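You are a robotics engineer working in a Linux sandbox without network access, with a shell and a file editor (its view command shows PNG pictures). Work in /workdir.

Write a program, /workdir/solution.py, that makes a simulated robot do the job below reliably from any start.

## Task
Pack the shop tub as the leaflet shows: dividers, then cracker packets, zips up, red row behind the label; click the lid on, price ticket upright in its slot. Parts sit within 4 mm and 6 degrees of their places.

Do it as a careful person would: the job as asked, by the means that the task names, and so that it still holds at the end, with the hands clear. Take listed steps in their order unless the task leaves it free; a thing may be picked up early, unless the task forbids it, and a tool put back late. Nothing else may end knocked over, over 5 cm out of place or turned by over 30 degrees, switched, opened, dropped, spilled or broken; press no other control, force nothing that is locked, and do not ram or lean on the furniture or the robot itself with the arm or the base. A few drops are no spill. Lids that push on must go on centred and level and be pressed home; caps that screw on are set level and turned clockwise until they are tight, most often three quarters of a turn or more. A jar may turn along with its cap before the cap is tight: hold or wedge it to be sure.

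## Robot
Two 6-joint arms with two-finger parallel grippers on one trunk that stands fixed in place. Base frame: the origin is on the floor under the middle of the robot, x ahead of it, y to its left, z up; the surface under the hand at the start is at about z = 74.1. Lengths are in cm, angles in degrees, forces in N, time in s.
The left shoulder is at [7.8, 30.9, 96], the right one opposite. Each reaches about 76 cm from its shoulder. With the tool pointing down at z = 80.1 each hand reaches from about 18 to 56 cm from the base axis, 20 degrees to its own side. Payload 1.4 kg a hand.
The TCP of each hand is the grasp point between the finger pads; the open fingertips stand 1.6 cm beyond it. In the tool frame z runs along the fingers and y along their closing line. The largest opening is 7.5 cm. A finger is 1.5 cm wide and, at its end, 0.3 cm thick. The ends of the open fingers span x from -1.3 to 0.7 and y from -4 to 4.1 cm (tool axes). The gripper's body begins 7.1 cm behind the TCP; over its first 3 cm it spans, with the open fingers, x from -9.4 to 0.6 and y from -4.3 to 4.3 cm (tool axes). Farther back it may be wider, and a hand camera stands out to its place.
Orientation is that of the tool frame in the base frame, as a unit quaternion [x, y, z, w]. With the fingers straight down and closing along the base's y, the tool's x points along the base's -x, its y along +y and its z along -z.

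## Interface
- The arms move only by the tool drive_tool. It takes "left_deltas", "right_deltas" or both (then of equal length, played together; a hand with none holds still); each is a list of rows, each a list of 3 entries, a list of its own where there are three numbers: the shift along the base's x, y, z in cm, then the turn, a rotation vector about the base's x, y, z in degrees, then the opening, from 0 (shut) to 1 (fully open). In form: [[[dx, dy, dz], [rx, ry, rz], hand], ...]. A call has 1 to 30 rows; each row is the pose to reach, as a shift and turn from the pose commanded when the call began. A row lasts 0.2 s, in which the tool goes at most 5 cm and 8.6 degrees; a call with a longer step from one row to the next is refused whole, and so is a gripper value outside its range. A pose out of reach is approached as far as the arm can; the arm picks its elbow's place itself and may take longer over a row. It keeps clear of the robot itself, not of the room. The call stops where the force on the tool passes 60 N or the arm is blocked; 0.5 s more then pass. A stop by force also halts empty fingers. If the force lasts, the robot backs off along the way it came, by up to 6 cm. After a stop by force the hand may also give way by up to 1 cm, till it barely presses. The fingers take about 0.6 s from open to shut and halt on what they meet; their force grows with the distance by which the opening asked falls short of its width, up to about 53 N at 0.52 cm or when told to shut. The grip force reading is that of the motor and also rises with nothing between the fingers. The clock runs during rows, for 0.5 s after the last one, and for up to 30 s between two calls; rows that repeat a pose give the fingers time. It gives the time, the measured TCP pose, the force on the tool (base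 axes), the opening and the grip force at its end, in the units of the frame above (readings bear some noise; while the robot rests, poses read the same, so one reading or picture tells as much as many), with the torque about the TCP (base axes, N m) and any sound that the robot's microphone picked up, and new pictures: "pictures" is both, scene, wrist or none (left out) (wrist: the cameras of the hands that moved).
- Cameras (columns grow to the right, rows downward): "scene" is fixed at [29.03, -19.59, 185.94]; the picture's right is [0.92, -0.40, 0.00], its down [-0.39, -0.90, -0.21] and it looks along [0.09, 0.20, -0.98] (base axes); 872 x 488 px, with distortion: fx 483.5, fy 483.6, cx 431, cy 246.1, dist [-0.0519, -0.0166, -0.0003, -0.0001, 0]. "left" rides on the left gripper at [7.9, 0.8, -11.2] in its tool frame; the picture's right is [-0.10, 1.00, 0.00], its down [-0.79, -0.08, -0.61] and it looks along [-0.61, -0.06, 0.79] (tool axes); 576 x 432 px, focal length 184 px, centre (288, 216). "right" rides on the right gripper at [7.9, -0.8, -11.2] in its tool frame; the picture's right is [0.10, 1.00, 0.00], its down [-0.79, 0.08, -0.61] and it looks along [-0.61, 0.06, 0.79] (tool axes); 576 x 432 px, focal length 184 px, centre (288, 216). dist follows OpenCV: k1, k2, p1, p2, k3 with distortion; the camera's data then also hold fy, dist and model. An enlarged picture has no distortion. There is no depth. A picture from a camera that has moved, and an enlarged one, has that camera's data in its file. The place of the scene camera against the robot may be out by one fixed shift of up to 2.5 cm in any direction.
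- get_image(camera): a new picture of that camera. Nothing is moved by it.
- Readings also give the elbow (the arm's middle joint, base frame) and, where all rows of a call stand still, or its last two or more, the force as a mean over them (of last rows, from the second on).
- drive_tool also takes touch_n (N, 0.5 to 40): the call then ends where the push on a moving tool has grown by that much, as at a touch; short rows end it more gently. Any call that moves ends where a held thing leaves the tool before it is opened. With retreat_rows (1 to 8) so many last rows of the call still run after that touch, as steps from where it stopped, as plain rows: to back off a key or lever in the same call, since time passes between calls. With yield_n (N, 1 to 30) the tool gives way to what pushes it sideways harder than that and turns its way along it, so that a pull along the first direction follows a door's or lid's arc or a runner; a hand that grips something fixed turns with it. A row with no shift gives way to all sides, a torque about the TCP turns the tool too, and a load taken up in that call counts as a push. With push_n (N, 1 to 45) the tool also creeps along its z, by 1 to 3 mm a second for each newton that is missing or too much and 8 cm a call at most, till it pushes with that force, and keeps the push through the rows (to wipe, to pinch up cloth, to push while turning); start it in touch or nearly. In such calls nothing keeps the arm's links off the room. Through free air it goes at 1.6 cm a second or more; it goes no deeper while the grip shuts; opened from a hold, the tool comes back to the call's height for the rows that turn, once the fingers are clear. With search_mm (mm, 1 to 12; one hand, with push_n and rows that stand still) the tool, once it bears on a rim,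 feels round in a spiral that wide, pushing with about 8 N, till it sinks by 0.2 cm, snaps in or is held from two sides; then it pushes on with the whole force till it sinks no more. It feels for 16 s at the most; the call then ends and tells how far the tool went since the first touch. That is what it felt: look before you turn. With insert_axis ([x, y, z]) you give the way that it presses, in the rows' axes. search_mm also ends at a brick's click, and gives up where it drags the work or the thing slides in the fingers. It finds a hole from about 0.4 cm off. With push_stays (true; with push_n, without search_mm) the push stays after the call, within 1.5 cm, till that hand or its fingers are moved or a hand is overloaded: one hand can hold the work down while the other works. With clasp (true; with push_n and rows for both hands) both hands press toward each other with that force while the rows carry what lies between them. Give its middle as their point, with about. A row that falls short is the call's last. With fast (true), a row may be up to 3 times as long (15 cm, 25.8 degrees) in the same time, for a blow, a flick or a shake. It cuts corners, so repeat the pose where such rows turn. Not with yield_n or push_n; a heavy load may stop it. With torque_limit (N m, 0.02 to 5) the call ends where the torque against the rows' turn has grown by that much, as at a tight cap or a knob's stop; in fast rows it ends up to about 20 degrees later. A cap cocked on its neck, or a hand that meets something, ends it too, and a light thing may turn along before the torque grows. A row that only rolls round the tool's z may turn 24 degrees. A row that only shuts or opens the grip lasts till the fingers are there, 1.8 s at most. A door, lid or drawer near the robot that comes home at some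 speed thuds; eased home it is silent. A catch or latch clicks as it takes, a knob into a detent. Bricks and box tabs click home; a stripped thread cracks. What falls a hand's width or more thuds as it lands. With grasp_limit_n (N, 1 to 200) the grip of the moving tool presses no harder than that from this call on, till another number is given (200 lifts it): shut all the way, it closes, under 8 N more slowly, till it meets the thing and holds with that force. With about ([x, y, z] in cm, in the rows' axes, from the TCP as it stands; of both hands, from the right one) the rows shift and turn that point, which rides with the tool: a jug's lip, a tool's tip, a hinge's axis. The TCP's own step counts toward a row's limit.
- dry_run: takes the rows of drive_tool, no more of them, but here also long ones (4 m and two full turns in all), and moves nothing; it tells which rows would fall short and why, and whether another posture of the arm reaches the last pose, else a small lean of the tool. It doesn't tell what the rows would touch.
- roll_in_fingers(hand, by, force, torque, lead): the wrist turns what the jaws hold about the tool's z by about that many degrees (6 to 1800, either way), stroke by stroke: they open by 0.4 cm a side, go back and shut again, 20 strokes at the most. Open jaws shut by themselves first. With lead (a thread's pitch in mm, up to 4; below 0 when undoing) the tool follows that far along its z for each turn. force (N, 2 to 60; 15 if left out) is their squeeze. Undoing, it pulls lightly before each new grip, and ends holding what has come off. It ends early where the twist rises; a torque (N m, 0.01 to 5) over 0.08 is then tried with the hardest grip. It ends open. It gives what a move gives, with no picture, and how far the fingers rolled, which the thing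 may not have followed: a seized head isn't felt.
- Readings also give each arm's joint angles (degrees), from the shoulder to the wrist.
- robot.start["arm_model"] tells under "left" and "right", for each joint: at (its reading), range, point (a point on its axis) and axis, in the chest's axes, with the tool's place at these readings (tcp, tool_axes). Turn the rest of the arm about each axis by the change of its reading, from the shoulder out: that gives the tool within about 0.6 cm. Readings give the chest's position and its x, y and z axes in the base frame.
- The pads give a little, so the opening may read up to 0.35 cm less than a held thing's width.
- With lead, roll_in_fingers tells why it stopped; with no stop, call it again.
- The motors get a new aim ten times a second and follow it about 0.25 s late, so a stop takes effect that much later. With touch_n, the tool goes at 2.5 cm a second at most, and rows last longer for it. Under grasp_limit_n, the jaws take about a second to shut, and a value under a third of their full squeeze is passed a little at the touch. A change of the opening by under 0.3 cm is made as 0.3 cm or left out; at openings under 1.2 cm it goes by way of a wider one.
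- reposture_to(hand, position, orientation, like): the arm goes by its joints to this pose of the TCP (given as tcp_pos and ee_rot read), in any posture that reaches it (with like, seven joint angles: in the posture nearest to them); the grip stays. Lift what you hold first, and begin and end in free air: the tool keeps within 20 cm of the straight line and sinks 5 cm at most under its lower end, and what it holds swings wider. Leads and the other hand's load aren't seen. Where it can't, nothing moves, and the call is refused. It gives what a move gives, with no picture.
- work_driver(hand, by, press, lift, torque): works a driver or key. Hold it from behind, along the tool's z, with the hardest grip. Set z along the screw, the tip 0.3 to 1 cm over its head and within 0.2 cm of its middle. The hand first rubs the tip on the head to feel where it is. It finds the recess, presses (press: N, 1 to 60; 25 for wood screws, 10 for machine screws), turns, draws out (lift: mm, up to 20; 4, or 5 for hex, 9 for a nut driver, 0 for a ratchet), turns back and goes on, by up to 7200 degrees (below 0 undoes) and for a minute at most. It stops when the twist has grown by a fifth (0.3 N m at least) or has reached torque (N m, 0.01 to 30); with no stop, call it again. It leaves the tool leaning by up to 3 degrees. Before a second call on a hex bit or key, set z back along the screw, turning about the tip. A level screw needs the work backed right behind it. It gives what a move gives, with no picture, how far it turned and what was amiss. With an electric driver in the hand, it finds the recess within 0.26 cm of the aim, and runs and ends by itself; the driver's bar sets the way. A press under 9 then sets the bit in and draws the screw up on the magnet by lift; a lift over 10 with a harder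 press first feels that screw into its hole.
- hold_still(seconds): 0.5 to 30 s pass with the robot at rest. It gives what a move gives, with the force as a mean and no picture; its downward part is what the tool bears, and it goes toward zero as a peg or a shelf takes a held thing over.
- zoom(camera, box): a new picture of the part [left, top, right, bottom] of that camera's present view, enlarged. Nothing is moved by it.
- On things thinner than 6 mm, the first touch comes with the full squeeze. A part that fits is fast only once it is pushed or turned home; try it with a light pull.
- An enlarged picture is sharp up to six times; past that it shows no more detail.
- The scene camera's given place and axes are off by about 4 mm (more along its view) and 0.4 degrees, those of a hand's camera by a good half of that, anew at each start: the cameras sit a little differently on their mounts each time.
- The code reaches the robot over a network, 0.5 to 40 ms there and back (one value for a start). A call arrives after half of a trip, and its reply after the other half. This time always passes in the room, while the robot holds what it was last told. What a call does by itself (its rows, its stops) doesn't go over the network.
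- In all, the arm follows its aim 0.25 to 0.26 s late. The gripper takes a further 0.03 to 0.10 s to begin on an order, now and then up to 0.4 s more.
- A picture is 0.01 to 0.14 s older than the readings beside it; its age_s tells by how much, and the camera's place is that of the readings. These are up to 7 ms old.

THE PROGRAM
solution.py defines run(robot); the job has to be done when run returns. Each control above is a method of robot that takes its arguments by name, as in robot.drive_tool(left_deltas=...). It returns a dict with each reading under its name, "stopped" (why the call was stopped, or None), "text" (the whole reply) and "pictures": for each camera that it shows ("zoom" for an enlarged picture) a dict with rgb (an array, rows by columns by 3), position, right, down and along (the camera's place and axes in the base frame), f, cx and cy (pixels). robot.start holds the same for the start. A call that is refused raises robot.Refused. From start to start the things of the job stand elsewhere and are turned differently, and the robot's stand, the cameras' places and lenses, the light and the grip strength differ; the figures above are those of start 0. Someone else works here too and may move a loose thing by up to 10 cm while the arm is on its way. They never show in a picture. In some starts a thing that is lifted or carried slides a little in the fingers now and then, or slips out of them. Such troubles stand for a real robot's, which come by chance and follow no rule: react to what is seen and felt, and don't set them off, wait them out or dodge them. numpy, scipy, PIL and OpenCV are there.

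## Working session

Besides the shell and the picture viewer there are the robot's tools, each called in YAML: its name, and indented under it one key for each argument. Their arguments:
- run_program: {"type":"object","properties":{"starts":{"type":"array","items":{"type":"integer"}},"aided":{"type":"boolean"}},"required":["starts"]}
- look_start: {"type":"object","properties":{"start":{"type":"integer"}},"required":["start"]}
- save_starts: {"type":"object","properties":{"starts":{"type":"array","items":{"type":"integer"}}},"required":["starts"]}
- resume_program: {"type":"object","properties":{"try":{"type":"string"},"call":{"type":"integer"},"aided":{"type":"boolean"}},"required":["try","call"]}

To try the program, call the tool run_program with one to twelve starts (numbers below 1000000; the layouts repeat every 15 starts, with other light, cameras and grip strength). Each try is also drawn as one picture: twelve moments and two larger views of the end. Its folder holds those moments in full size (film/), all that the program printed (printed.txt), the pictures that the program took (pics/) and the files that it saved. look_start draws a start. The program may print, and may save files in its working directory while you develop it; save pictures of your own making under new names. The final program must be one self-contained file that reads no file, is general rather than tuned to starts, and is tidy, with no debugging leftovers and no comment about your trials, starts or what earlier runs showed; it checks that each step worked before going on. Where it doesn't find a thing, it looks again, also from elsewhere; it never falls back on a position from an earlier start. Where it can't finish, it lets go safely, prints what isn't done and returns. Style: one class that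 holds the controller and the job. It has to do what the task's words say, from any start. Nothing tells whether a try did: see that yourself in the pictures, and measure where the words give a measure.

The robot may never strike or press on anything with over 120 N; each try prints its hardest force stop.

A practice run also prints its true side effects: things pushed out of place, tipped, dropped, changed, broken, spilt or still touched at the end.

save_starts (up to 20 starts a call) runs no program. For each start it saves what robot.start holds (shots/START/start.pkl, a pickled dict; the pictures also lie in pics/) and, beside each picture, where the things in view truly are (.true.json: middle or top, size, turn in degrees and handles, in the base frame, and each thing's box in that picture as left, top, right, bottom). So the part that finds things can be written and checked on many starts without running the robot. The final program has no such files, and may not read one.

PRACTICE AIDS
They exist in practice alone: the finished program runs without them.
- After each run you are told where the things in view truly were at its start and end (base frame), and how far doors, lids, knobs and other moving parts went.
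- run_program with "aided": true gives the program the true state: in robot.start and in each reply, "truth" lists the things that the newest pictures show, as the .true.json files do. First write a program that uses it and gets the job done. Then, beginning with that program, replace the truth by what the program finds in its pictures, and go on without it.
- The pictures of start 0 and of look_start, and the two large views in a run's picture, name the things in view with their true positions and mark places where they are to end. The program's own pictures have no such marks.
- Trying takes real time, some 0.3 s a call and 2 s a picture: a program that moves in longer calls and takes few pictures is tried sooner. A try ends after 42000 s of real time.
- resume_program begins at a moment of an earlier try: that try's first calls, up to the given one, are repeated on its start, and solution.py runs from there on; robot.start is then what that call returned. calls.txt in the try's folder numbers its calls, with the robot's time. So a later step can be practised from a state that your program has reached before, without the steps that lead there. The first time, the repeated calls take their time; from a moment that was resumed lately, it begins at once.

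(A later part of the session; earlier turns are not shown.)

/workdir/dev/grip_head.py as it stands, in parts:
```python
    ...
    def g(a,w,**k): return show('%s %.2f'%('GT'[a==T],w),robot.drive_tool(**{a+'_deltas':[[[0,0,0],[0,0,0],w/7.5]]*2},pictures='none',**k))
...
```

```bash
cd /workdir && cat dev/hook.py dev/e7.py dev/grip_head.py dev/null.py; cat dev/ho.sh; cat build.sh
```

```text
# ================================================================ dev hooks
import pickle, time, traceback, os
np.set_printoptions(precision=2, suppress=True, linewidth=200)
def xyz(T): return np.r_[T[:3,3],heading(T)].round(2)
def six(T):
    e=untwist(T); return np.r_[e[:3],e[3:]/DEG].round(2)
def draw(im,view,shape,pose):
    e=visible(view,shape,pose)
    if not len(e): return
    x,n,sc,_=outline(view,e,pose); y,_,q=match(view,e,pose,3)
    for a,b,m,qq,w,s in zip(x,y,n,q,e[:,WEIGHT],sc):
        t=np.array([-m[1],m[0]])*2; c=(0,255,0) if qq>.3*w and np.linalg.norm(a-b)<max(1.2,.05*s) else (0,0,255)
        cv2.line(im,tuple(((a-t)*16).astype(int)),tuple(((a+t)*16).astype(int)),c,1,cv2.LINE_AA,4)
_print=print; _log=[]
def print(*a,**k):
    if not _log: _log.append(open('log.txt','w'))
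    _print(*a,file=_log[0],flush=True)
def say(*a): print(*a); _print(*a)
def reshape(s):
    if hasattr(s,'level'):
        for a in s.arms: s.mean[a.base[2]]-=s.mean[s.level[0]]*(1+s.mean[s.scale[0]])
        J=np.eye(len(s.mean)); J[s.level[0]]=0
        for a in s.arms: J[a.base[2],s.level[0]]=-1
        s.covariance=J@s.covariance@J.T; del s.level
        for p in [s.site]+[getattr(t,'origin',None) for t in s.things]:
            if p is not None: p[2,3]=74
    M={'tub':tub_model,'rack':rack_model,'tray':tray_model,'lid':lid_model,'ticket':ticket_model,'short divider':short_model,'long divider':long_model}; C={}
    for t in s.things:
        k=t.name if t.name in M else 'p'
        if k=='tub' and t.hull[2,1]>10: t.shape=placed(lid_model(),shift(z=LID.seat),[(-TUB.length,TUB.length,-TUB.width,TUB.width,0,TUB.height)]); continue
        if k not in C: C[k]=M.get(k,packet_model)()
        t.shape=C[k]; t.__dict__.setdefault('fallen',False)
        if k in('ticket','short divider','long divider'): t.shapes=C[k],M[k](False); t.shape=t.shapes[t.fallen]
        else: t.shapes=[t.shape]*2
def addsag(s):
    for a in s.arms:
        if not hasattr(a,'sag'): a.sag=s.unknown([1,.6,.5,.5,.4,.4]); a.slots=np.r_[a.slots,a.sag]
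class Dev(Packer):
    n=0; verbose=True
    def state(s):
        return {k:v for k,v in s.__dict__.items() if k not in('robot',)}
    def photograph(s,arm,*a,**k):
        v=Packer.photograph(s,arm,*a,**k); s.n+=1; v.n=s.n
        v.im=v.rgb[:,:,::-1].astype(np.uint8); cv2.imwrite('v%03d.png'%s.n,v.im); v.im=np.clip(255*(v.im/255)**.75,0,255).astype(np.uint8)
        st=s.state(); st['covariance']=st['covariance'].astype(np.float64)
        import gzip; pickle.dump((st,arm.name,v.focal,v.centre),gzip.open('v%03d.pkl'%s.n,'wb',1))
        return v
    def measure(s,view,thing,*a,**k):
        f=Packer.measure(s,view,thing,*a,**k); s._f=f; s._all=getattr(s,'_all',[])[-3:]+[f]; return f
    def track(s,view,thing):
        e0=inverse(s.eye(view.arm))@s.pose(thing); s._all=[]; ok=Packer.track(s,view,thing); A=s._all
        f=s._f if ok else A[0]; s.note(view,thing,f,ok,e0,'JOLT' if ok and f is not A[0] else 'track'); s._all=[]; return ok
    def note(s,view,thing,f,ok,e0,what):
        s.cover(view,thing); draw(view.im,view,s.whole(thing),f.pose); cv2.imwrite('o%03d.jpg'%view.n,view.im)
        f.view=None; s._f=None
        print('  v%03d %s %s %s %s sc %.2f n %.0f sur %.1f d'%(view.n,view.arm.name[0],what,thing.name,'ok' if ok else 'FAIL',f.score,f.agreed,f.surprise),six(inverse(e0)@f.pose),'f %.0f'%view.focal)
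    def update(s,arm,thing,found):
        Packer.update(s,arm,thing,found); s._f=found
    def candidate(s,view,thing,*a,**k):
        t=time.time(); f,p=Packer.candidate(s,view,thing,*a,**k); s.note(view,thing,f,True,f.pose,'cand %.1fs %s'%(time.time()-t,xyz(p))); return f,p
    def read(s,reply):
        Packer.read(s,reply); s.now=reply['time_s']
        for a in s.arms: a.gf=reply[a.name+'_finger_force']
        odd=[l for l in reply.get('text','').split('\n') if l.strip() and not l.startswith(('time_s','left_','right_','chest','heard','stopped','picture')) and 'joints allow' not in l]
        if odd and reply is not s.robot.start: print('#TEXT',' | '.join(odd)[:300])
    def drive(s,arm,path,grip=None,**o):
        goal=forward(arm.chain,path[-1])@arm.rest; r=Packer.drive(s,arm,path,grip,**o)
        if s.verbose: print('t%.1f %s'%(s.now,arm.name[0]),s.pose(arm)[:3,3].round(2),'err',np.r_[arm.reading[:3,3]-goal[:3,3],turn_vector(arm.reading[:3,:3]@goal[:3,:3].T)/DEG].round(2),'w',arm.width,'g',getattr(arm,'gf',0),'F',arm.force,{k:v for k,v in o.items() if k!='insert_axis'} or '',(r or '')[:75],s.heard)
        return r
    def make_out(s,views,part,middle,extent):
        t=time.time(); b=Packer.make_out(s,views,part,middle,extent); F=s.__dict__.pop('fits',[b,b]); i=[x is b for x in F].index(True); mid=lambda p:apply(p,part.hull.mean(1))
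        print('# made out',part.name,'v',s.n,mid(b.pose).round(1),'yaw %.0f tilt %.0f'%(heading(b.pose),np.degrees(np.arccos(b.pose[2,2]))),'M %.2f flip %.2f next %.2f'%(b.merit,F[i^1].merit,max([x.merit for x in F if np.linalg.norm(mid(x.pose)-mid(b.pose))>2],default=0)),'%.0fs'%(time.time()-t))
        for v in views: draw(v.im,v,part.shape,inverse(v.eye)@b.pose); cv2.imwrite('o%03d.jpg'%v.n,v.im)
        V=[Record(rgb=v.rgb.astype(np.uint8),focal=v.focal,centre=v.centre,covers=v.covers,eye=v.eye) for v in views]
        pickle.dump((s.state(),part,middle,extent,V),open('hunt%03d.pkl'%s.n,'wb')); return b
    def safest(s,part,holds,*a):
        t=time.time(); r=Packer.safest(s,part,holds,*a)
        print('# safest risk %.1f'%r[0],r[1] and (r[1].name,'cost %.2f op %.1f'%(r[2].cost,r[2].opening),r[2].grasp[:3,3].round(1),'z',(s.pose(part)@r[2].grasp)[:3,2].round(2)),'%.0fs'%(time.time()-t)); return r
    def make_room(s,part):
        r=Packer.make_room(s,part); print('# make_room',r); return r
    def hunt(s,part):
        Packer.hunt(s,part); s.save('hunted%d'%s.robot.calls)
    def lose(s,part):
        say('SLIP at step',getattr(s,'step',0),part.name,'t',s.now,xyz(s.pose(part))); print(traceback.format_exc()); Packer.lose(s,part); s.save('slip%d'%s.robot.calls)
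    def debug(s,*a): print(*a)
    def miss(s,part,goal):
        m=Packer.miss(s,part,goal); print('   miss',six(inverse(s.pose(s.tub)@goal)@s.pose(part)),'own',s.mean[part.slots]/sigmas(1,1)); return m
    def attempt(s,step):
        def logged():
            try: return step()
            except Exception as e: print(traceback.format_exc()); say('SETBACK step',s.step,repr(e)); raise
        return Packer.attempt(s,logged)
    def report(s):
        sd=np.sqrt(np.diag(s.covariance))
        print('scale %.4f %.4f'%(s.mean[s.scale[0]],sd[s.scale[0]]))
        for a in s.arms:
            print(a.name,'off',s.mean[a.offset],sd[a.offset],'sag',s.mean[a.sag],'base',s.mean[a.base],'seat',s.mean[a.seat]/sigmas(1,1),sd[a.seat]/sigmas(1,1))
        for t in (s.tub,s.rack,s.tray,s.lid): print(t.name,xyz(s.pose(t)))
    def save(s,name):
        pickle.dump(s.state(),open(name+'.pkl','wb')); print('SAVED',name,'t',s.now,'call',s.robot.calls)
    @classmethod
    def load(cls,robot,path):
        s=cls.__new__(cls); s.__dict__.update(pickle.load(open(path,'rb'))); s.robot=robot; reshape(s); addsag(s); s.read(robot.start); return s
class Counting:
    def __init__(s,robot): s.r=robot; s.start=robot.start; s.Refused=robot.Refused; s.calls=0
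    def __getattr__(s,k):
        def f(**o): s.calls+=1; return getattr(s.r,k)(**o)
        return f
def resume(robot,run,name):
    import re
    s=Dev.load(robot,'/workdir/runs/%s/%s.pkl'%(run,name))
    m=re.search(r'SAVED %s t \S+ call (\d+)'%name,open('/workdir/runs/%s/log.txt'%run).read()); robot.calls=int(m.group(1)) if m else 0
    return s
def play(s,first=0,last=99):
    for i,(name,step) in enumerate(s.steps()):
        if first<=i<=last:
            print('=== STEP',i,name); s.step=i
            if s.attempt(step) is not None: s.save('fail'); say('GAVE UP at',i,name); break
            s.save('s%02d'%i)
    s.report(); say('done t %.0f pics %d'%(s.now,s.n))
def audit(s):
    T={}
    for c in ('scene','left','right'):
        for t in s.robot.get_image(camera=c).get('truth') or []: T[(t['name'],*np.round(t['centre'],0))]=t
    T=list(T.values()); tub=[t for t in T if t['name']=='shop tub']
    if not tub: return
    tub=tub[0]; k=1+s.mean[s.scale[0]]; B=inverse(shift(*tub['centre'])@turn(W,tub['yaw'])); worst={}
    for t in T:
        p=apply(B,t['centre'])/k+(0,0,TUB.height/2); n=t['name']; yaw=(t['yaw']-tub['yaw']+45)%90-45
        if 'packet' in n: G=[(u*TUB.cell,(list(COLOURS).index(n.split()[0])-1.5)*TUB.row,TUB.floor+4.23) for u in(-1,0,1)]; n='packet'
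        elif 'short' in n: G=[(u*TUB.groove,0,TUB.floor+2.65) for u in(-1,1)]
        elif 'long' in n: G=[(0,u*TUB.row,TUB.floor+2.65) for u in(-1,0,1)]
        elif 'lid' in n: G=[(0,0,LID.seat+LID.top/2)]
        elif 'ticket' in n: G=[(0,0,LID.seat+LID.floor+TICKET.height/2)]
        else: continue
        d=min((p-g for g in G),key=np.linalg.norm); print('  audit',t['name'],d,'yaw %.1f tilt %.1f'%(yaw,t['tilt']))
        w=worst.setdefault(n.split()[-1][:3] if 'div' not in n else 'div',[0,0,0,0]); w[0]+=1; w[1:]=np.maximum(w[1:],(np.linalg.norm(d),abs(yaw),t['tilt']))
    say('AUDIT',' '.join('%s%d %.2f y%.0f t%.0f;'%(n,*w) for n,w in worst.items()))
def run(robot):
    t=time.time(); robot=Counting(robot)
    try: experiment(robot)
    except Exception: print(traceback.format_exc()); say(traceback.format_exc()[-300:])
    say('real %.0f s'%(time.time()-t))
def auto(robot,cls=None):
    import re,glob
    best=None
    for f in sorted(glob.glob('/workdir/runs/*/log.txt')):
        for name,t,c in re.findall(r'SAVED (\w+) t (\S+) call (\d+)',open(f).read()):
            if abs(float(t)-robot.start['time_s'])<3 and os.path.exists(f[:-7]+name+'.pkl'):
                st=pickle.load(open(f[:-7]+name+'.pkl','rb'))
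                if 'left' not in st: continue
                d=sum(np.abs(st[a].joints-np.array(robot.start[a+'_joint angles'])[JOINTS]).sum() for a in('left','right'))+abs(float(t)-robot.start['time_s'])*.1
                if best is None or d<best[0]: best=d,f.split('/')[-2],name
    say('resume',best); s=resume(robot,*best[1:])
    if cls: s.__class__=cls
    fresh=Packer.__new__(Packer); fresh.mean,fresh.covariance=np.zeros(0),np.zeros((0,0)); fresh.left,fresh.right,fresh.things=s.left,s.right,[]; fresh.prepare_job()
    for k,v in fresh.__dict__.items(): s.__dict__.setdefault(k,v)
    for t in s.things:
        f=next(f for f in fresh.things if t.name.endswith(f.name))
        for k,v in f.__dict__.items():
            if k not in t.__dict__ or k in('enough','post','rolls','opening','release','squeeze','bite','widths'): setattr(t,k,v)
    s.resumed=best[2]; return s
class D3(Dev):
    when=None
    def drive(s,arm,path,grip=None,**o):
        if s.when is not None and s.carried(arm) is not None:
            n,frac=s.when; s.when=(n-1,frac) if n else None
            if n==0:
                k=max(1,int(len(path)*frac)); path=list(path)+[path[-1]]*6
                if k>12: Dev.drive(s,arm,path[:k-8]); path=path[k-8:]; k=8
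                rows=[]
                for i,j in enumerate(path[:k+3]):
                    p=forward(arm.chain,j)@arm.rest; rows.append([(p[:3,3]-arm.reading[:3,3]).tolist(),(turn_vector(p[:3,:3]@arm.reading[:3,:3].T)/DEG).tolist(),(.15+arm.width/7.5)*(i>=k)])
                arm.grip=rows[-1][2]; s.read(s.robot.drive_tool(**{arm.name+'_deltas':rows},pictures='none',fast=True))
                raise Slipped('x')
        return Dev.drive(s,arm,path,grip,**o)
    def truth(s,part):
        T=[t for c in ('scene','left','right') for t in s.robot.get_image(camera=c).get('truth') or [] if all(w in t['name'] for w in part.name.split())]
        k=1+s.mean[s.scale[0]]; tub=[t for t in s.robot.get_image(camera='scene').get('truth') or [] if t['name']=='shop tub']
        if not T or not tub: return
        mid=(apply(s.pose(part),part.hull.mean(1))-apply(s.pose(s.tub),(0,0,TUB.height/2)))*k+tub[0]['centre']
        t=min(T,key=lambda t:np.linalg.norm(mid-t['centre'])); print('# truth err',(mid-t['centre']).round(1),'yaw',t['yaw'],'tilt',t['tilt'],'' if np.linalg.norm(mid-t['centre'])<1.2 else sorted({(*t['centre'],t['yaw'],t['tilt']) for t in T}))
    def hunt(s,part):
        if s.now>getattr(s,'limit',1e9): raise TimeoutError
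        try: Dev.hunt(s,part)
        finally: s.truth(part)
def drops(s,steps,first=0,last=99,rng=None):
    rng=rng or np.random.default_rng(int(np.asarray(s.robot.start['pictures']['scene']['rgb']).sum())); out=[]
    steps=[int(rng.choice(k)) for k in steps]
    for i,(name,step) in enumerate(s.steps()):
        if first<=i<=last:
            print('=== STEP',i,name); s.step=i; t=s.now
            if i in steps: s.when=w=(int(rng.choice([0,1,1,1,2])),round(rng.uniform(.1,1),2)); print('# drop',w)
            s.limit=t+1100
            try: r=s.attempt(step)
            except TimeoutError: r=True
            s.when=None
            if i in steps or r: out.append('%d:%.0fs%s'%(i,s.now-t,' FAIL' if r else ''))
            s.save(('fail%02d' if r else 's%02d')%i)
            if r: break
    s.report(); _print(*out); audit(s)
def say(*a):
    print(*a)
    if not a[0].startswith(('SLIP','SETB')): _print(*a)
class D4(D3):
    skip=True
    def hunt(s,part):
        if s.skip: s.skip=False
        else: D3.hunt(s,part)
def experiment(robot):
    s=auto(robot,D4); s.when=None; s.skip=s.resumed.startswith('hunted'); drops(s,[],s.step,s.step,np.random.default_rng(0))
def run(robot):
    S=robot.start; G,T=('left','right') if S['left_finger_force']>S['right_finger_force'] else ('right','left')
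    def show(t,r): print(t,'G',r[G+'_grip_width'],r[G+'_finger_force'],'T',r[T+'_grip_width'],r[T+'_finger_force'],r[T+'_wrist_force'],(r.get('stopped') or '')[:40],r.get('heard')); return r
    def g(a,w,**k): return show('%s %.2f'%('GT'[a==T],w),robot.drive_tool(**{a+'_deltas':[[[0,0,0],[0,0,0],w/7.5]]*2},pictures='none',**k))
    w=S[G+'_grip_width']; show('start',S)
def run(robot):
    r=robot.hold_still(seconds=.5); print(r['left_grip_width'],r['right_grip_width'],r['left_finger_force'],r['right_finger_force'])
#!/bin/sh
# hand-over digest
for r in "$@"; do echo "== $r"; grep -E "^(t[0-9]|  v.* (packet|divider|ticket)|SET|SLIP|# made)" /workdir/runs/$r/log.txt | sed -E 's/ err \[[^]]*\]//; s/ F \[[^]]*\]//; s/stopped in row.*/STOP/; s/ +/ /g; s/ f [0-9]+$//; s/[{}'"'"']//g; s/ thud//g; s/ (red|green|white|orange) packet//; s/^(t[0-9.]+ [lr]) \[[^]]*\]/\1/' | awk '/^t/{k=$2; if(w[k]!=$4 || /grasp/){w[k]=$4; printf "%s; ",$0}; next} {print "\n"$0}' | grep -v '^$' | cut -c1-${W:-260}; done
#!/bin/sh
# ./build.sh        -> final program;  ./build.sh dev/e1.py -> with dev hooks
cd /workdir
if [ -n "$1" ]; then cat src/*.py dev/hook.py "$1" > solution.py; else cat src/*.py > solution.py; fi
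python3 -m pyflakes solution.py 2>/dev/null | head; python3 -c "import ast;ast.parse(open('solution.py').read())"
```

```bash
cd /workdir && cat src/d_core.py | sed -n '/def read/,$p' | head -330
```

```text
    def read(self, reply):
        """Takes in the readings; joints that have moved forget their play."""
        for arm in self.arms:
            joints = np.array(reply[arm.name + '_joint angles'])[JOINTS]
            travel = np.abs(joints - arm.joints)
            keep = np.exp(-travel / 3 - np.linalg.norm(travel) / 30)
            self.mean[arm.play] *= keep
            self.covariance[arm.play] *= keep[:, None]
            self.covariance[:, arm.play] *= keep
            self.covariance[arm.play, arm.play] += (1 - keep ** 2) * self.PLAY ** 2
            self.covariance[arm.offset, arm.offset] += .03 ** 2 * np.linalg.norm(travel) / 30
            arm.joints, arm.width = joints, reply[arm.name + '_grip_width']
            arm.force = np.array(reply[arm.name + '_wrist_force'])
            arm.reading = frame(from_quaternion(reply[arm.name + '_ee_rot']), reply[arm.name + '_tcp_pos'])
            arm.rest = inverse(forward(arm.chain, joints)) @ arm.reading

    # ------------------------------------------------------------ looking

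    def photograph(self, arm, points=None, margin=1.5):
        """A picture enlarged to show the points, or else the whole view."""
        half, middle = arm.size / 2, arm.size / 2
        if points is not None:
            points = apply(inverse(self.eye(arm)), points)
            spots = np.clip(project(Record(focal=arm.focal, centre=half), points), 0, arm.size)
            reach = np.ptp(spots, axis=0) / 2 + margin * arm.focal / max(np.median(points[:, 2]), 5)
            half = np.ceil(np.clip((reach / half).max(), 1 / 6, 1) * half / (4, 3) - 1e-6) * (4, 3)
            middle = np.clip((spots.min(0) + spots.max(0)) // 2, half, arm.size - half)
        reply = self.robot.zoom(camera=arm.name, box=[int(k) for k in (*(middle - half), *(middle + half))])
        picture = reply['pictures']['zoom']
        return Record(arm=arm, rgb=np.asarray(picture['rgb'], np.float32), focal=picture['f'], covers=[],
                      centre=np.array([picture['cx'], picture['cy']]) - .5)

    def whole(self, thing):
        """A thing's model together with the parts that are settled in it."""
        parts = [part for part in self.things if part.parent is thing and part.settled]
        return joined(thing.shape, *(placed(part.shape, part.base) for part in parts)) if parts else thing.shape

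    def extent(self, *things):
        return np.vstack([apply(self.pose(thing), self.whole(thing).edges[:, POINT]) for thing in things])

    def cover(self, view, thing):
        back = inverse(self.eye(view.arm))
        others = [(other, other.shape) for other in self.things if other.base is not None and other is not thing
                  and not (other.parent is thing and other.settled)]
        others += [(arm, hand_model(arm.width)) for arm in self.arms]
        view.covers = [(back @ self.pose(item), shape.blocks) for item, shape in others]

    def measure(self, view, thing, starts=(None,), reach=None):
        expected, slope = self.seen_from(view.arm, thing)
        spread, shape = slope @ self.covariance @ slope.T, self.whole(thing)
        self.cover(view, thing)
        return max((fit(view, shape, expected, spread, start, reach) for start in starts),
                   key=lambda found: found.agreed * found.score * (1 - .15 * (found.surprise > 50)))

    def jolt(self, thing):
        """Allows for a slip of a thing in the fingers, or for a nudge where it stands."""
        if self.is_arm(thing.parent):
            self.loosen(thing, sigmas((.5, .05, .5), (6, 25, 1) if thing.fallen else (1, 6, 1)), thing.grasp)
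        elif thing.parent is None and not thing.fallen:
            self.loosen(thing, sigmas((.4, .4, 0), (0, 0, 2.5)))
        else:
            self.loosen(thing, sigmas(.3, 3))

    def track(self, view, thing):
        """Corrects the filter by a thing that the picture shows about where it is expected."""
        found = self.measure(view, thing)
        before = self.covariance.copy()
        if found.score < .95:
            self.jolt(thing)
            expected, slope = self.seen_from(view.arm, thing)
            draws = np.random.default_rng(0).multivariate_normal(ZERO.repeat(2), slope @ self.covariance @ slope.T, 8)
            starts = [None] + [expected @ twist(1.2 * draw) for draw in draws]
            starts += [expected @ shift(u) for u in (-1.4, 1.4) if thing.hull[0, 1] > 4]
            if thing.repeats and found.score < .8:
                pose = self.pose(thing)
                starts += self.guesses(view, thing, pose[:2, 3], (8, 8), heading(pose) + np.arange(-9, 10, 3))[0][:5]
            elif self.is_arm(thing.parent):
                pivot, most = thing.grasp, 99 if thing.fallen else 27
                starts += [expected @ pivot @ turn(V, angle) @ inverse(pivot) for angle in range(-most, most + 1, 6)]
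            moved = self.measure(view, thing, starts)
            if moved.agreed > 1.12 * found.agreed + 2 and moved.score > found.score or found.surprise > 50:
                found = moved
            else:
                self.covariance = before.copy()
        if found.score < thing.enough or found.surprise > 50 or found.agreed < 6:
            self.covariance = before
            return False
        self.update(view.arm, thing, found)
        return True

    def guesses(self, view, thing, middle, extent, yaws):
        """Likely poses, in the camera's frame, of a thing within extent of middle, and their error in px."""
        eye = self.eye(view.arm)
        grid = np.mgrid[-extent[0]:extent[0] + .1:.8, -extent[1]:extent[1] + .1:.8, 0:1].reshape(3, -1).T
        centre = inverse(eye) @ on_table(*middle)
        slack = int(np.clip(.6 * view.focal / np.linalg.norm(centre[:3, 3]), 2, 9))
        poses = [centre @ turn(W, yaw) for yaw in yaws]
        return search(view, self.whole(thing), poses, grid @ eye[:3, :3], slack, 10), 2.2 * slack

    def candidate(self, view, thing, middle, extent, yaws):
        """The best fit of a thing that stands within extent of middle, and its pose; changes nothing."""
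        eye, (starts, reach) = self.eye(view.arm), self.guesses(view, thing, middle, extent, yaws)
        before, fits = (self.mean.copy(), self.covariance.copy(), thing.parent, thing.base), []
        for _ in range(4):
            for start in starts:
                self.assume_standing(thing, eye @ start, 8., 25.)
                fits.append(self.measure(view, thing, reach=reach))
            best = np.argmax([found.agreed * found.score * (found.surprise < 40) for found in fits])
            if best < len(fits) - len(starts):
                break
            starts = [fits[best].pose @ shift(way * u, way * v) for u, v in thing.repeats for way in (-1, 1)]
        self.mean, self.covariance, thing.parent, thing.base = before
        return fits[best], eye @ fits[best].pose

    def make_out(self, views, part, middle, extent):
        """The fit of a part that lies anyhow within extent of middle, from pairs of views."""
        if not views:
            return Record(pose=np.eye(4), merit=0)
        grid = np.mgrid[0:2 * extent + 6:.5, 0:2 * extent + 6:.5, 0:19:.5]
        space = Record(low=np.r_[middle[:2] - extent - 3, ORIGIN[2] + .1], step=.5, size=grid.shape[1:])
        grid, points = grid.reshape(3, -1).T + space.low, np.zeros((0, 3))
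        space.taken = self.room(grid, part, self.tub, self.tray, self.rack, exact=True) < .3
        if part.wrinkled:
            points = thinned(np.vstack([wrinkles(*pair) for pair in zip(views[::2], views[1::2])]))
            points = points[(self.room(points, part, exact=True) > .4) & (points[:, 2] > ORIGIN[2] + .8)
                            & (np.abs(points - middle)[:, :2].max(1) < extent + 2)]
            counts = np.bincount(cells_of(space, points), minlength=len(grid)).reshape(space.size)
            space.skin = np.minimum(gaussian_filter(counts * 1., .9) * 2, 1).ravel()
        else:
            space.skin = np.mean([tinted(view, int(part.shape.edges[0, TINT]), grid) for view in views], 0) ** 2 * .7
        for view in views[::2]:
            view.open = ~np.any([hidden(apply(inverse(view.eye @ cover), grid), inverse(cover)[:3, 3], blocks)
                                 for cover, blocks in view.covers], axis=0)
        starts = sift(views[::2], space, part.shape.edges, part.source, 14)
        fits = [fit_all(views, points, part.shape, start) for start in starts]
        core = (box_points(part.hull) + part.hull.mean(1)) / 2
        for found in fits:
            body, upward = apply(found.pose, box_points(part.hull, 1.)), found.pose[2, :3]
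            free = space.taken[cells_of(space, apply(found.pose, core))].mean() < .5
            lying = body[:, 2].min() < ORIGIN[2] + 1.2 and np.abs(upward).max() > .92
            supported = lying or self.room(body, part, exact=True).min() < 1.2
            found.merit = (found.merit + .06 * upward[2]) * free * (1 if supported else .5)
        return max(fits, key=lambda found: found.merit)

    def find(self, arm, thing, middle, extent, yaws):
        """Searches the camera's view for a standing thing, then an enlargement of the likeliest place."""
        corners = np.array([(x, y, z) for x in (-1, 1) for y in (-1, 1) for z in (0, 1)])
        view = self.photograph(arm, apply(on_table(*middle), corners * (*extent, 9)), 5.)
        _, pose = self.candidate(view, thing, middle, extent, yaws)
        view = self.photograph(arm, apply(pose, self.whole(thing).edges[:, POINT]), 4.)
        found, pose = self.candidate(view, thing, pose[:2, 3], (4.8, 4.8), heading(pose) + np.arange(-16, 17, 4))
        if found.score < thing.enough or found.agreed < 20 or found.surprise > 40:
            return False
        expected, slope = self.seen_from(arm, thing)
        away = untwist(inverse(expected) @ found.pose)[:2]
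        if away @ np.linalg.solve(slope[:2] @ self.covariance @ slope[:2].T, away) > 12:
            self.assume_standing(thing, pose, 8., 25.)
        self.update(arm, thing, found)
        return True

    # ------------------------------------------------------------ moving

    def joints_for(self, arm, target, near=None):
        """The joint readings that truly bring the hand to target, or None if it is out of reach."""
        error = self.mean[arm.offset] + self.mean[arm.play]
        position = ORIGIN + (target[:3, 3] - ORIGIN) * (1 + self.mean[self.scale[0]]) - self.mean[arm.base]
        if near is None:
            bearing = self.bearing(arm, position)
            spin = np.clip((heading(target @ turn(V, 180)) - bearing + 180) % 360 - 180, -110, 110)
            near = np.array([-arm.side * bearing, 45, 75, 45, 90, arm.side * spin])
        joints, miss = solve_joints(arm.chain, frame(target[:3, :3], position) @ inverse(arm.rest), near + error,
                                    arm.limits + error[:, None])
        return joints - error - self.mean[arm.sag] * stretch(joints - error) if miss < .03 else None

    def reaches(self, arm, *targets):
        return all(self.joints_for(arm, target) is not None for target in targets)

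    def drive(self, arm, path, grip=None, **options):
        """Plays joint readings as rows; returns why the call was stopped, if it was."""
        arm.grip = arm.grip if grip is None else float(np.clip(grip, 0, 1))
        poses = [forward(arm.chain, joints) @ arm.rest for joints in path]
        for first in range(0, len(poses), 18):
            rows, last = [], arm.reading
            for pose in poses[first:first + 18]:
                step = untwist(inverse(last) @ pose)
                count = int(np.ceil(max(np.linalg.norm(step[:3]) / 4.8, np.linalg.norm(step[3:]) / DEG / 8.2, .5)))
                for between in (blend(last, pose, (k + 1) / count) for k in range(count)):
                    spin = turn_vector(between[:3, :3] @ arm.reading[:3, :3].T) / DEG
                    rows.append([(between[:3, 3] - arm.reading[:3, 3]).tolist(), spin.tolist(), arm.grip])
                last = pose
            reply = self.robot.drive_tool(**{arm.name + '_deltas': rows[:30]}, pictures='none', **options)
            self.read(reply)
            self.heard += reply.get('heard') or ''
            if 'left the tool' in (reply['stopped'] or ''):
                raise Slipped('a thing slipped out of the %s hand' % arm.name)
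            if reply['stopped']:
                return reply['stopped']
        return None

    def glide(self, arm, *targets, pace=2.5, wait=0, **options):
        """Moves the hand along straight lines after wait rows; pace is in cm a row."""
        path, joints, last = [arm.joints] * wait, arm.joints, self.pose(arm)
        for target in targets:
            step = untwist(inverse(last) @ target)
            count = int(np.ceil(max(np.linalg.norm(step[:3]), np.linalg.norm(step[3:]) / DEG / 2.4, .01) / pace))
            for k in range(count):
                joints = self.joints_for(arm, blend(last, target, (k + 1) / count), joints)
                if joints is None:
                    raise Setback('a place is out of the %s arm\'s reach' % arm.name)
                path.append(joints)
            last = target
        return self.drive(arm, path, **options)

    def carried(self, arm):
        return next((thing for thing in self.things if thing.parent is arm), None)

    def probes(self, arm, opening):
        """Points on the outside of a hand, its camera and its load, in the tool's frame."""
        points = [hand_points(opening)]
        load = self.carried(arm)
        if load is not None:
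            points.append(apply(self.in_hand(load), box_points(load.hull)))
        return np.vstack(points)

    def in_hand(self, thing):
        return thing.base @ twist(self.mean[thing.slots])

    def room(self, points, *ignore, exact=False):
        """How far each of the points stays from the things on the table: from their hulls, unless exact."""
        least = np.full(len(points), np.inf)
        for thing in self.things:
            if not self.is_arm(thing.parent) and not any(thing is other for other in ignore):
                local = apply(inverse(self.pose(thing)), points)
                for box in thing.shape.solids if exact else [thing.hull]:
                    least = np.minimum(least, np.maximum(box[:, 0] - local, local - box[:, 1]).max(1))
        return least

    def headroom(self, points, *ignore):
        return np.minimum(self.room(points, *ignore), points[:, 2] - ORIGIN[2]).min()

    def pose_at(self, arm, joints):
        now, arm.joints = arm.joints, joints
        pose, arm.joints = self.pose(arm), now
        return pose

    def raised(self, arm, pose, rise):
        """Joints for a pose lifted by rise, with the fingers leant outward as far as the reach asks."""
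        across = np.cross(W, self.outward(arm, pose))
        for lean in range(0, 41, 5):
            joints = self.joints_for(arm, frame(rotation(-across * lean * DEG) @ pose[:3, :3], pose[:3, 3] + rise * W))
            if joints is not None:
                return joints
        return None

    def travel(self, arm, target, opening=None):
        """Moves the hand through free air by its joints, in as low an arch as clears everything."""
        goal, start = self.joints_for(arm, target), self.pose(arm)
        if goal is None:
            raise Setback('a place is out of the %s arm\'s reach' % arm.name)
        probes, best = self.probes(arm, max(arm.width, opening or 0)), None
        ends = min(self.headroom(apply(pose, probes)) for pose in (start, target))
        for rise in (0, 2, 4, 7, 10):
            stops = [self.raised(arm, pose, rise) for pose in (start, target)] if rise else []
            path = [arm.joints]
            for stop in [joints for joints in stops if joints is not None] + [goal]:
                count = 1 + int(np.abs(stop - path[-1]).max() / 4)
                path += list(np.linspace(path[-1], stop, count + 1)[1:])
            middle = path[len(path) // 4:-(len(path) // 4) or None]
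            room = min(self.headroom(apply(self.pose_at(arm, joints), probes)) - needed
                       for part, needed in ((path, min(ends - .2, 1.5)), (middle, min(ends + .5, 1.5)))
                       for joints in part)
            if best is None or room > best[0] + .05:
                best = room, path
            if room >= 0:
                break
        path = best[1]
        path = path[1:-1] + [(path[-2] + 3 * goal) / 4, goal]
        if self.drive(arm, path, None if opening is None else opening / OPEN):
            raise Setback('the %s arm was stopped on its way' % arm.name)

    def above(self, arm, pose, rise):
        """The pose lifted by rise, or by as much of it as the arm reaches."""
        for part in (1, .8, .6, .4, .2):
            joints = self.raised(arm, pose, rise * part)
            if joints is not None:
                return self.pose_at(arm, joints)
        return pose

    def lift(self, arm, straight, rise):
        """Takes the hand up by rise, of which the first part is straight up."""
        pose = self.pose(arm)
        steps = [shift(z=height) @ pose for height in range(1, straight + 1)]
        highest = [step for step in steps if self.reaches(arm, step)][-1:]
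        self.glide(arm, *highest, self.above(arm, pose, rise), pace=1.6)

    def press(self, arm, force, rows=8):
        self.drive(arm, [arm.joints] * rows, push_n=force, insert_axis=[0, 0, -1])

    def relax(self, arm, most=7):
        """Eases off a press, by which the soft joints have been bent, to so many N at most."""
        for _ in range(4):
            if arm.force[2] > most:
                self.glide(arm, shift(z=(arm.force[2] - most + 4) / 25) @ self.pose(arm), pace=.6)

    def set_grip(self, arm, opening, **options):
        """Opens or shuts the fingers to so many cm."""
        self.drive(arm, [arm.joints] * 2, opening / OPEN, **options)

    def vantage(self, arm, point, yaw, pitch, roll, distance, ahead=10.):
        """The hand's pose that shows a point so many degrees ahead of the fingers' direction."""
        pose = tool(yaw, pitch, roll)
        ray = pose[:3, :3] @ (-np.sin(ahead * DEG), 0, np.cos(ahead * DEG))
        return shift(*(point - distance * ray - pose[:3, :3] @ arm.mount[:3, 3])) @ pose

    def lookout(self, arm, poses):
        """Takes a camera to the first of the poses that is high enough, if possible with the elbow well bent."""
        poses = [pose for pose in poses if self.height(pose) > 16 and self.reaches(arm, pose)]
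        if poses:
            pose = max(poses, key=lambda pose: min(self.joints_for(arm, pose)[2], BENT))
            self.travel(arm, pose, None if self.carried(arm) else OPEN)
        return bool(poses)

    def bearing(self, arm, point):
        way = point - arm.chain.points[0]
        return np.arctan2(way[1], way[0]) / DEG

    def outward(self, arm, pose):
        return turn(W, self.bearing(arm, pose[:3, 3]))[:3, 0]

    def height(self, pose):
```

```bash
cd /workdir && for d in runs/093_*; do rm -rf $d/pics $d/v[0-9]*.png $d/v[0-9]*.pkl $d/o[0-9]*.jpg $d/hunt[0-9]*.pkl; done; du -sh .; W=400 sh dev/ho.sh 115_start175 116_start165 | head -70; grep -n "grasp_limit" runs/115_start175/calls.txt | tail -12; grep -n "grasp_limit" runs/116_start165/calls.txt | tail -12
```

```text
2.9G	.
== 115_start175
t1252.8 l w 6.36 g 0.1 ; 
 v236 l track ok sc 0.67 n 60 sur 1.0 d [-0.12 0.04 0.09 -0.01 1.07 -0.21]
 v237 l JOLT ok sc 0.71 n 64 sur 2.4 d [-0.01 -0.37 0.21 2.3 -0.7 1.12]
 v238 l JOLT ok sc 0.82 n 74 sur 2.4 d [ 0.08 -0.06 0.49 0.46 0.23 -3.76]
t1265.0 l w 4.61 g 2.4 grasp_limit_n: 3 ; t1267.1 l w 4.62 g 2.3 ; 
 v239 l JOLT ok sc 0.83 n 57 sur 2.4 d [-0.02 0.3 -0.71 -3.58 0.05 -0.14]
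t1283.7 r w 2.39 g 0.1 ; 
 v240 r track ok sc 0.91 n 51 sur 0.2 d [ 0.02 -0.08 -0.07 0.3 0.36 -0.52]
 v241 r track ok sc 0.93 n 47 sur 0.2 d [ 0.03 0.12 -0.05 -0.06 0.09 -0.15]
 v242 r track ok sc 0.74 n 27 sur 0.0 d [-0.01 0.03 0.01 0.08 -0.01 0.05]
 v243 r track ok sc 0.73 n 23 sur 0.0 d [ 0.02 0.03 0.02 0.07 -0.05 0.03]
t1299.0 l w 4.62 g 3.2 grasp_limit_n: 1 ; t1301.5 r w 0.57 g 0.1 grasp_limit_n: 1.5 ; t1302.9 r w 0.08 g 32.0 grasp_limit_n: 12 ; t1303.9 l w 6.01 g 0.0 grasp_limit_n: 200 ; t1310.2 l w 1.25 g 0.0 ; 
 v244 l track ok sc 0.56 n 41 sur 0.2 d [ 0.29 0.09 -0.07 0.4 -1.5 0.15]
 v245 l JOLT ok sc 0.71 n 50 sur 0.6 d [-0.13 -0.14 0.25 -0.86 0.66 0.05]
 v246 r JOLT ok sc 0.88 n 43 sur 0.3 d [ 0.41 0.08 0.03 0.44 -1.71 0.11]
 v247 l track ok sc 0.80 n 57 sur 0.3 d [-0.15 0.02 0.13 -0.03 1. 0.19]
 v248 r track ok sc 0.89 n 42 sur 0.1 d [ 0.02 0.01 0.01 0.09 -0.06 0.12]
t1332.5 r w 0.97 g 0.0 ; 
== 116_start165
t837.8 r w 4.22 g 0.1 ; 
 v209 r track ok sc 0.80 n 42 sur 0.1 d [-0.03 -0.01 0.07 -0.05 -0.02 -0.08]
t843.5 r w 2.74 g 0.0 touch_n: 10 ; 
 v210 r track ok sc 0.65 n 34 sur 0.0 d [ 0. -0. -0.01 -0.04 -0.03 0.01]
 v211 r track ok sc 0.62 n 29 sur 0.0 d [ 0. -0.03 0.01 -0.01 0.01 0.06]
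t850.7 r w 1.6 g 3.0 grasp_limit_n: 1.5 ; 
 v212 r track ok sc 0.78 n 14 sur 0.6 d [-0.09 -0.02 0.26 -0.12 2.13 0.48]
t868.0 l w 2.39 g 0.1 ; 
 v213 l track ok sc 0.91 n 49 sur 0.8 d [-0.22 -0.12 -0.22 -0.18 -1.46 -0.12]
 v214 l track ok sc 0.74 n 40 sur 0.4 d [ 0.09 -0.11 0.06 -0.13 -0.04 -0.13]
 v215 l JOLT ok sc 0.53 n 30 sur 0.2 d [ 0.22 0.15 -0.2 0.26 -4.84 -1.06]
 v216 l JOLT ok sc 0.57 n 32 sur 0.4 d [-0.38 0.01 0.45 0.09 12.55 -1.83]
t884.2 r w 1.6 g 3.4 grasp_limit_n: 1 ; t886.2 l w 0.57 g 0.2 grasp_limit_n: 1.5 ; t887.1 l w 0.04 g 25.4 grasp_limit_n: 12 ; t888.2 r w 2.96 g 0.1 grasp_limit_n: 200 ; t895.4 r w 1.18 g 0.1 ; 
 v217 r JOLT ok sc 0.65 n 40 sur 2.2 d [ 0.71 0.05 0.24 0.26 -7.69 0.48]
SETBACK step 16 Setback("a place is out of the left arms reach")
 v218 r track ok sc 0.61 n 38 sur 0.2 d [ 0.02 -0.01 0.01 -0.18 -0.07 -0. ]
t912.2 r w 2.58 g 0.1 ; t917.8 r w 0.27 g 31.8 grasp_limit_n: 30 ; t920.6 r w 2.66 g 0.0 ; t927.0 r w 1.25 g 0.1 ; 
 v222 r track ok sc 0.89 n 54 sur 0.2 d [-0.01 0.04 0. 0.22 -0.14 -0.01]
 v223 r track ok sc 0.92 n 57 sur 0.2 d [-0.04 -0.02 -0.03 0.06 0.07 0. ]
 v224 l track FAIL sc 0.35 n 16 sur 0.0 d [ 0. -0.01 0. -0.01 -0.01 -0. ]
t944.3 l w 1.03 g 0.1 ; 
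```

```bash
cd /workdir && for r in 115_start175 116_start165; do echo == $r; grep -v zoom runs/$r/calls.txt | tail -42 | cut -c1-60 | tr '\n' ';'; echo; done; cp dev/null.py solution.py
```

```text
== 115_start175
565 1226.4 s drive_tool;566 1227.2 s drive_tool;568 1229.2 s drive_tool;570 1234.1 s drive_tool;571 1234.8 s drive_tool;573 1236.9 s drive_tool;575 1246.7 s drive_tool;576 1250.8 s drive_tool;577 1252.8 s drive_tool;579 1257.5 s drive_tool;581 1260.5 s drive_tool;583 1263.2 s drive_tool;584 1265.0 s drive_tool;585 1267.1 s drive_tool;586 1273.9 s drive_tool;587 1278.0 s drive_tool;588 1279.6 s drive_tool;590 1283.7 s drive_tool;591 1286.3 s drive_tool;593 1289.5 s drive_tool;595 1292.6 s drive_tool;597 1295.0 s drive_tool;599 1298.1 s drive_tool;600 1299.0 s drive_tool;601 1301.5 s drive_tool;602 1302.9 s drive_tool;603 1303.9 s drive_tool;604 1306.0 s drive_tool;605 1310.2 s drive_tool;606 1314.0 s drive_tool;608 1316.2 s drive_tool;611 1319.2 s drive_tool;614 1323.6 s drive_tool;617 1325.6 s drive_tool;620 1328.9 s drive_tool;623 1330.8 s drive_tool;624 1331.6 s drive_tool;625 1332.5 s drive_tool;626 1334.2 s drive_tool;629 1335.6 s get_image;630 1335.6 s get_image;631 1335.7 s get_image;
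== 116_start165
475 848.6 s drive_tool;476 850.7 s drive_tool;477 852.8 s drive_tool;478 858.9 s drive_tool;479 863.0 s drive_tool;480 864.3 s drive_tool;482 868.0 s drive_tool;483 870.8 s drive_tool;485 873.7 s drive_tool;487 876.6 s drive_tool;489 878.9 s drive_tool;491 883.3 s drive_tool;492 884.2 s drive_tool;493 886.2 s drive_tool;494 887.1 s drive_tool;495 888.2 s drive_tool;496 890.3 s drive_tool;497 894.5 s drive_tool;498 895.4 s drive_tool;499 899.6 s drive_tool;500 900.7 s drive_tool;503 907.3 s drive_tool;504 908.8 s drive_tool;505 912.2 s drive_tool;507 913.8 s drive_tool;508 915.4 s drive_tool;509 917.8 s drive_tool;510 919.5 s drive_tool;511 920.6 s drive_tool;512 922.4 s drive_tool;515 927.0 s drive_tool;516 931.1 s drive_tool;517 932.6 s drive_tool;519 934.1 s drive_tool;522 937.7 s drive_tool;525 941.3 s drive_tool;528 943.2 s drive_tool;529 944.3 s drive_tool;530 946.0 s drive_tool;533 946.6 s get_image;534 946.6 s get_image;535 946.7 s get_image;
```

resume_program:
  try: "115_start175"
  call: 601

```text
start 175: the program ran to its end; ended at 1303 s after 1 calls; force stops 0; side effects: shop bag orange broken; shop bag orange is still touched; picture: runs/117_start175/film.png
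truly, at the start (base frame, cm): shop tub middle [55.3, -2.6, 79.5], turned -88.0 degrees; red cracker packet middle [49.8, -26.5, 79.5], turned -92.0 degrees; red cracker packet middle [59.4, -20.2, 79.5], turned -92.0 degrees; red cracker packet middle [44.9, -33.0, 79.5], turned -92.0 degrees; orange cracker packet middle [45.4, -19.7, 79.5], turned -92.0 degrees; orange cracker packet middle [58.9, -33.5, 79.5], turned -92.0 degrees; orange cracker packet middle [54.5, -26.7, 79.5], turned -92.0 degrees; green cracker packet middle [54.7, -20.1, 79.5], turned -92.0 degrees; green cracker packet middle [45.2, -26.4, 79.5], turned -92.0 degrees; green cracker packet middle [54.3, -33.3, 79.5], turned -92.0 degrees; white cracker packet middle [59.2, -26.8, 79.5], turned -92.0 degrees; white cracker packet middle [50.1, -19.9, 79.5], turned -92.0 degrees; white cracker packet middle [49.6, -33.1, 79.5], turned -92.0 degrees; short divider middle [45.1, 32.4, 77.9], turned -76.0 degrees; short divider middle [47.5, 33.0, 77.9], turned -76.0 degrees; long divider middle [49.8, 33.5, 77.9], turned -76.0 degrees
truly, at the end (base frame, cm): shop tub middle [39.1, -1.4, 79.5], turned -90.0 degrees; red cracker packet middle [34.8, -1.3, 79.3], turned -90.0 degrees; red cracker packet middle [34.9, 4.6, 79.3], turned -90.0 degrees; red cracker packet middle [34.8, -7.3, 79.3], turned -90.0 degrees; orange cracker packet middle [37.8, -7.4, 79.3], turned -90.0 degrees; orange cracker packet middle [45.9, 1.0, 96.7], turned 14.0 degrees; orange cracker packet middle [37.8, -1.6, 79.3], turned -90.0 degrees; green cracker packet middle [54.7, -20.1, 79.5], turned -92.0 degrees; green cracker packet middle [45.2, -26.4, 79.5], turned -92.0 degrees; green cracker packet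 middle [54.3, -33.3, 79.5], turned -92.0 degrees; white cracker packet middle [59.2, -26.8, 79.5], turned -92.0 degrees; white cracker packet middle [50.1, -19.9, 79.5], turned -92.0 degrees; white cracker packet middle [49.6, -33.1, 79.5], turned -92.0 degrees; short divider middle [39.1, -4.4, 77.8], turned 0.0 degrees; short divider middle [39.1, 1.5, 77.8], turned 0.0 degrees; long divider middle [41.9, -1.5, 77.8], turned -90.0 degrees
4.31 0.57 5.0 0.1
```

resume_program:
  try: "116_start165"
  call: 493

```text
start 165: the program ran to its end; ended at 887 s after 1 calls; force stops 0; side effects: shop bag white is still touched; picture: runs/118_start165/film.png
truly, at the start (base frame, cm): shop tub middle [52.2, 3.5, 78.8], turned -78.0 degrees; red cracker packet middle [49.8, -26.6, 78.8], turned -62.0 degrees; red cracker packet middle [55.0, -16.4, 78.8], turned -62.0 degrees; red cracker packet middle [48.8, -34.6, 78.8], turned -62.0 degrees; orange cracker packet middle [42.7, -22.9, 78.8], turned -62.0 degrees; orange cracker packet middle [61.1, -28.1, 78.8], turned -62.0 degrees; orange cracker packet middle [53.9, -24.4, 78.8], turned -62.0 degrees; green cracker packet middle [50.9, -18.6, 78.8], turned -62.0 degrees; green cracker packet middle [45.7, -28.7, 78.8], turned -62.0 degrees; green cracker packet middle [57.0, -30.3, 78.8], turned -62.0 degrees; white cracker packet middle [58.0, -22.3, 78.8], turned -62.0 degrees; white cracker packet middle [46.8, -20.8, 78.8], turned -62.0 degrees; white cracker packet middle [52.9, -32.4, 78.8], turned -62.0 degrees; short divider middle [42.7, 33.9, 77.2], turned -127.0 degrees; short divider middle [44.6, 32.5, 77.2], turned -127.0 degrees; long divider middle [46.5, 31.0, 77.2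], turned -127.0 degrees
truly, at the end (base frame, cm): shop tub middle [38.0, -0.8, 78.8], turned -89.0 degrees; red cracker packet middle [33.9, -0.9, 78.6], turned -89.0 degrees; red cracker packet middle [33.8, 5.0, 78.6], turned -89.0 degrees; red cracker packet middle [34.1, -6.8, 78.6], turned 91.0 degrees; orange cracker packet middle [36.8, -6.6, 78.6], turned -89.0 degrees; orange cracker packet middle [36.5, 5.0, 78.6], turned 91.0 degrees; orange cracker packet middle [36.6, -0.7, 78.6], turned -89.0 degrees; green cracker packet middle [39.4, -0.9, 78.6], turned -89.0 degrees; green cracker packet middle [39.6, -6.8, 78.6], turned -90.0 degrees; green cracker packet middle [39.5, 5.0, 78.6], turned 91.0 degrees; white cracker packet middle [58.0, -22.3, 78.8], turned -62.0 degrees; white cracker packet middle [44.9, 0.3, 96.0], turned 88.0 degrees; white cracker packet middle [52.9, -32.4, 78.8], turned -62.0 degrees; short divider middle [38.1, -3.7, 77.0], turned -179.0 degrees; short divider middle [38.1, 2.2, 77.0], turned -179.0 degrees; long divider middle [40.8, -0.7, 77.0], turned 90.0 degrees
0.57 1.6 0.0 3.2
```

resume_program:
  try: "115_start175"
  call: 599

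```text
start 175: the program ran to its end; ended at 1299 s after 1 calls; force stops 0; side effects: shop bag orange is still touched; picture: runs/119_start175/film.png
truly, at the start (base frame, cm): shop tub middle [55.3, -2.6, 79.5], turned -88.0 degrees; red cracker packet middle [49.8, -26.5, 79.5], turned -92.0 degrees; red cracker packet middle [59.4, -20.2, 79.5], turned -92.0 degrees; red cracker packet middle [44.9, -33.0, 79.5], turned -92.0 degrees; orange cracker packet middle [45.4, -19.7, 79.5], turned -92.0 degrees; orange cracker packet middle [58.9, -33.5, 79.5], turned -92.0 degrees; orange cracker packet middle [54.5, -26.7, 79.5], turned -92.0 degrees; green cracker packet middle [54.7, -20.1, 79.5], turned -92.0 degrees; green cracker packet middle [45.2, -26.4, 79.5], turned -92.0 degrees; green cracker packet middle [54.3, -33.3, 79.5], turned -92.0 degrees; white cracker packet middle [59.2, -26.8, 79.5], turned -92.0 degrees; white cracker packet middle [50.1, -19.9, 79.5], turned -92.0 degrees; white cracker packet middle [49.6, -33.1, 79.5], turned -92.0 degrees; short divider middle [45.1, 32.4, 77.9], turned -76.0 degrees; short divider middle [47.5, 33.0, 77.9], turned -76.0 degrees; long divider middle [49.8, 33.5, 77.9], turned -76.0 degrees
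truly, at the end (base frame, cm): shop tub middle [39.1, -1.4, 79.5], turned -90.0 degrees; red cracker packet middle [34.8, -1.3, 79.3], turned -90.0 degrees; red cracker packet middle [34.9, 4.6, 79.3], turned -90.0 degrees; red cracker packet middle [34.8, -7.3, 79.3], turned -90.0 degrees; orange cracker packet middle [37.8, -7.4, 79.3], turned -90.0 degrees; orange cracker packet middle [45.8, 1.2, 97.0], turned 16.0 degrees; orange cracker packet middle [37.8, -1.6, 79.3], turned -90.0 degrees; green cracker packet middle [54.7, -20.1, 79.5], turned -92.0 degrees; green cracker packet middle [45.2, -26.4, 79.5], turned -92.0 degrees; green cracker packet middle [54.3, -33.3, 79.5], turned -92.0 degrees; white cracker packet middle [59.2, -26.8, 79.5], turned -92.0 degrees; white cracker packet middle [50.1, -19.9, 79.5], turned -92.0 degrees; white cracker packet middle [49.6, -33.1, 79.5], turned -92.0 degrees; short divider middle [39.1, -4.4, 77.8], turned 0.0 degrees; short divider middle [39.1, 1.5, 77.8], turned 0.0 degrees; long divider middle [41.9, -1.5, 77.8], turned -90.0 degrees
4.62 2.39 2.9 0.0
```

resume_program:
  try: "116_start165"
  call: 495

```text
start 165: the program ran to its end; ended at 889 s after 1 calls; force stops 0; side effects: shop bag white broken; shop bag white is still touched; picture: runs/120_start165/film.png
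truly, at the start (base frame, cm): shop tub middle [52.2, 3.5, 78.8], turned -78.0 degrees; red cracker packet middle [49.8, -26.6, 78.8], turned -62.0 degrees; red cracker packet middle [55.0, -16.4, 78.8], turned -62.0 degrees; red cracker packet middle [48.8, -34.6, 78.8], turned -62.0 degrees; orange cracker packet middle [42.7, -22.9, 78.8], turned -62.0 degrees; orange cracker packet middle [61.1, -28.1, 78.8], turned -62.0 degrees; orange cracker packet middle [53.9, -24.4, 78.8], turned -62.0 degrees; green cracker packet middle [50.9, -18.6, 78.8], turned -62.0 degrees; green cracker packet middle [45.7, -28.7, 78.8], turned -62.0 degrees; green cracker packet middle [57.0, -30.3, 78.8], turned -62.0 degrees; white cracker packet middle [58.0, -22.3, 78.8], turned -62.0 degrees; white cracker packet middle [46.8, -20.8, 78.8], turned -62.0 degrees; white cracker packet middle [52.9, -32.4, 78.8], turned -62.0 degrees; short divider middle [42.7, 33.9, 77.2], turned -127.0 degrees; short divider middle [44.6, 32.5, 77.2], turned -127.0 degrees; long divider middle [46.5, 31.0, 77.2], turned -127.0 degrees
truly, at the end (base frame, cm): shop tub middle [38.0, -0.8, 78.8], turned -89.0 degrees; red cracker packet middle [33.9, -0.9, 78.6], turned -89.0 degrees; red cracker packet middle [33.8, 5.0, 78.6], turned -89.0 degrees; red cracker packet middle [34.1, -6.8, 78.6], turned 91.0 degrees; orange cracker packet middle [36.8, -6.6, 78.6], turned -89.0 degrees; orange cracker packet middle [36.5, 5.0, 78.6], turned 91.0 degrees; orange cracker packet middle [36.6, -0.7, 78.6], turned -89.0 degrees; green cracker packet middle [39.4, -0.9, 78.6], turned -89.0 degrees; green cracker packet middle [39.6, -6.8, 78.6], turned -90.0 degrees; green cracker packet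 middle [39.5, 5.0, 78.6], turned 91.0 degrees; white cracker packet middle [58.0, -22.3, 78.8], turned -62.0 degrees; white cracker packet middle [45.0, 0.3, 96.0], turned 86.0 degrees; white cracker packet middle [52.9, -32.4, 78.8], turned -62.0 degrees; short divider middle [38.1, -3.7, 77.0], turned -179.0 degrees; short divider middle [38.1, 2.2, 77.0], turned -179.0 degrees; long divider middle [40.8, -0.7, 77.0], turned 90.0 degrees
0.04 2.96 25.4 0.1
```

```bash
cd /workdir && cat dev/grip_head.py > solution.py && cat >> solution.py <<'E'
    for x in (1.4,1.,.6,.25,.17,.14,.11,.08,.05,.02):
        r=g(T,x,grasp_limit_n=1.5)
        if r[T+'_finger_force']>1.5: break
    g(G,w+1.4); g(T,0,grasp_limit_n=12)
E
grep -h "truth err" runs/09[0-3]*/log.txt runs/08*/log.txt 2>/dev/null | sed -E 's/.*tilt ([0-9.]+).*/\1/' | sort -n | tr '\n' ' '
```

```text
0 0 0 0 0 0 0 0 0 0 48 53 90 90 90 90 90 90 90 90 90 90 90 90 90 90 
```

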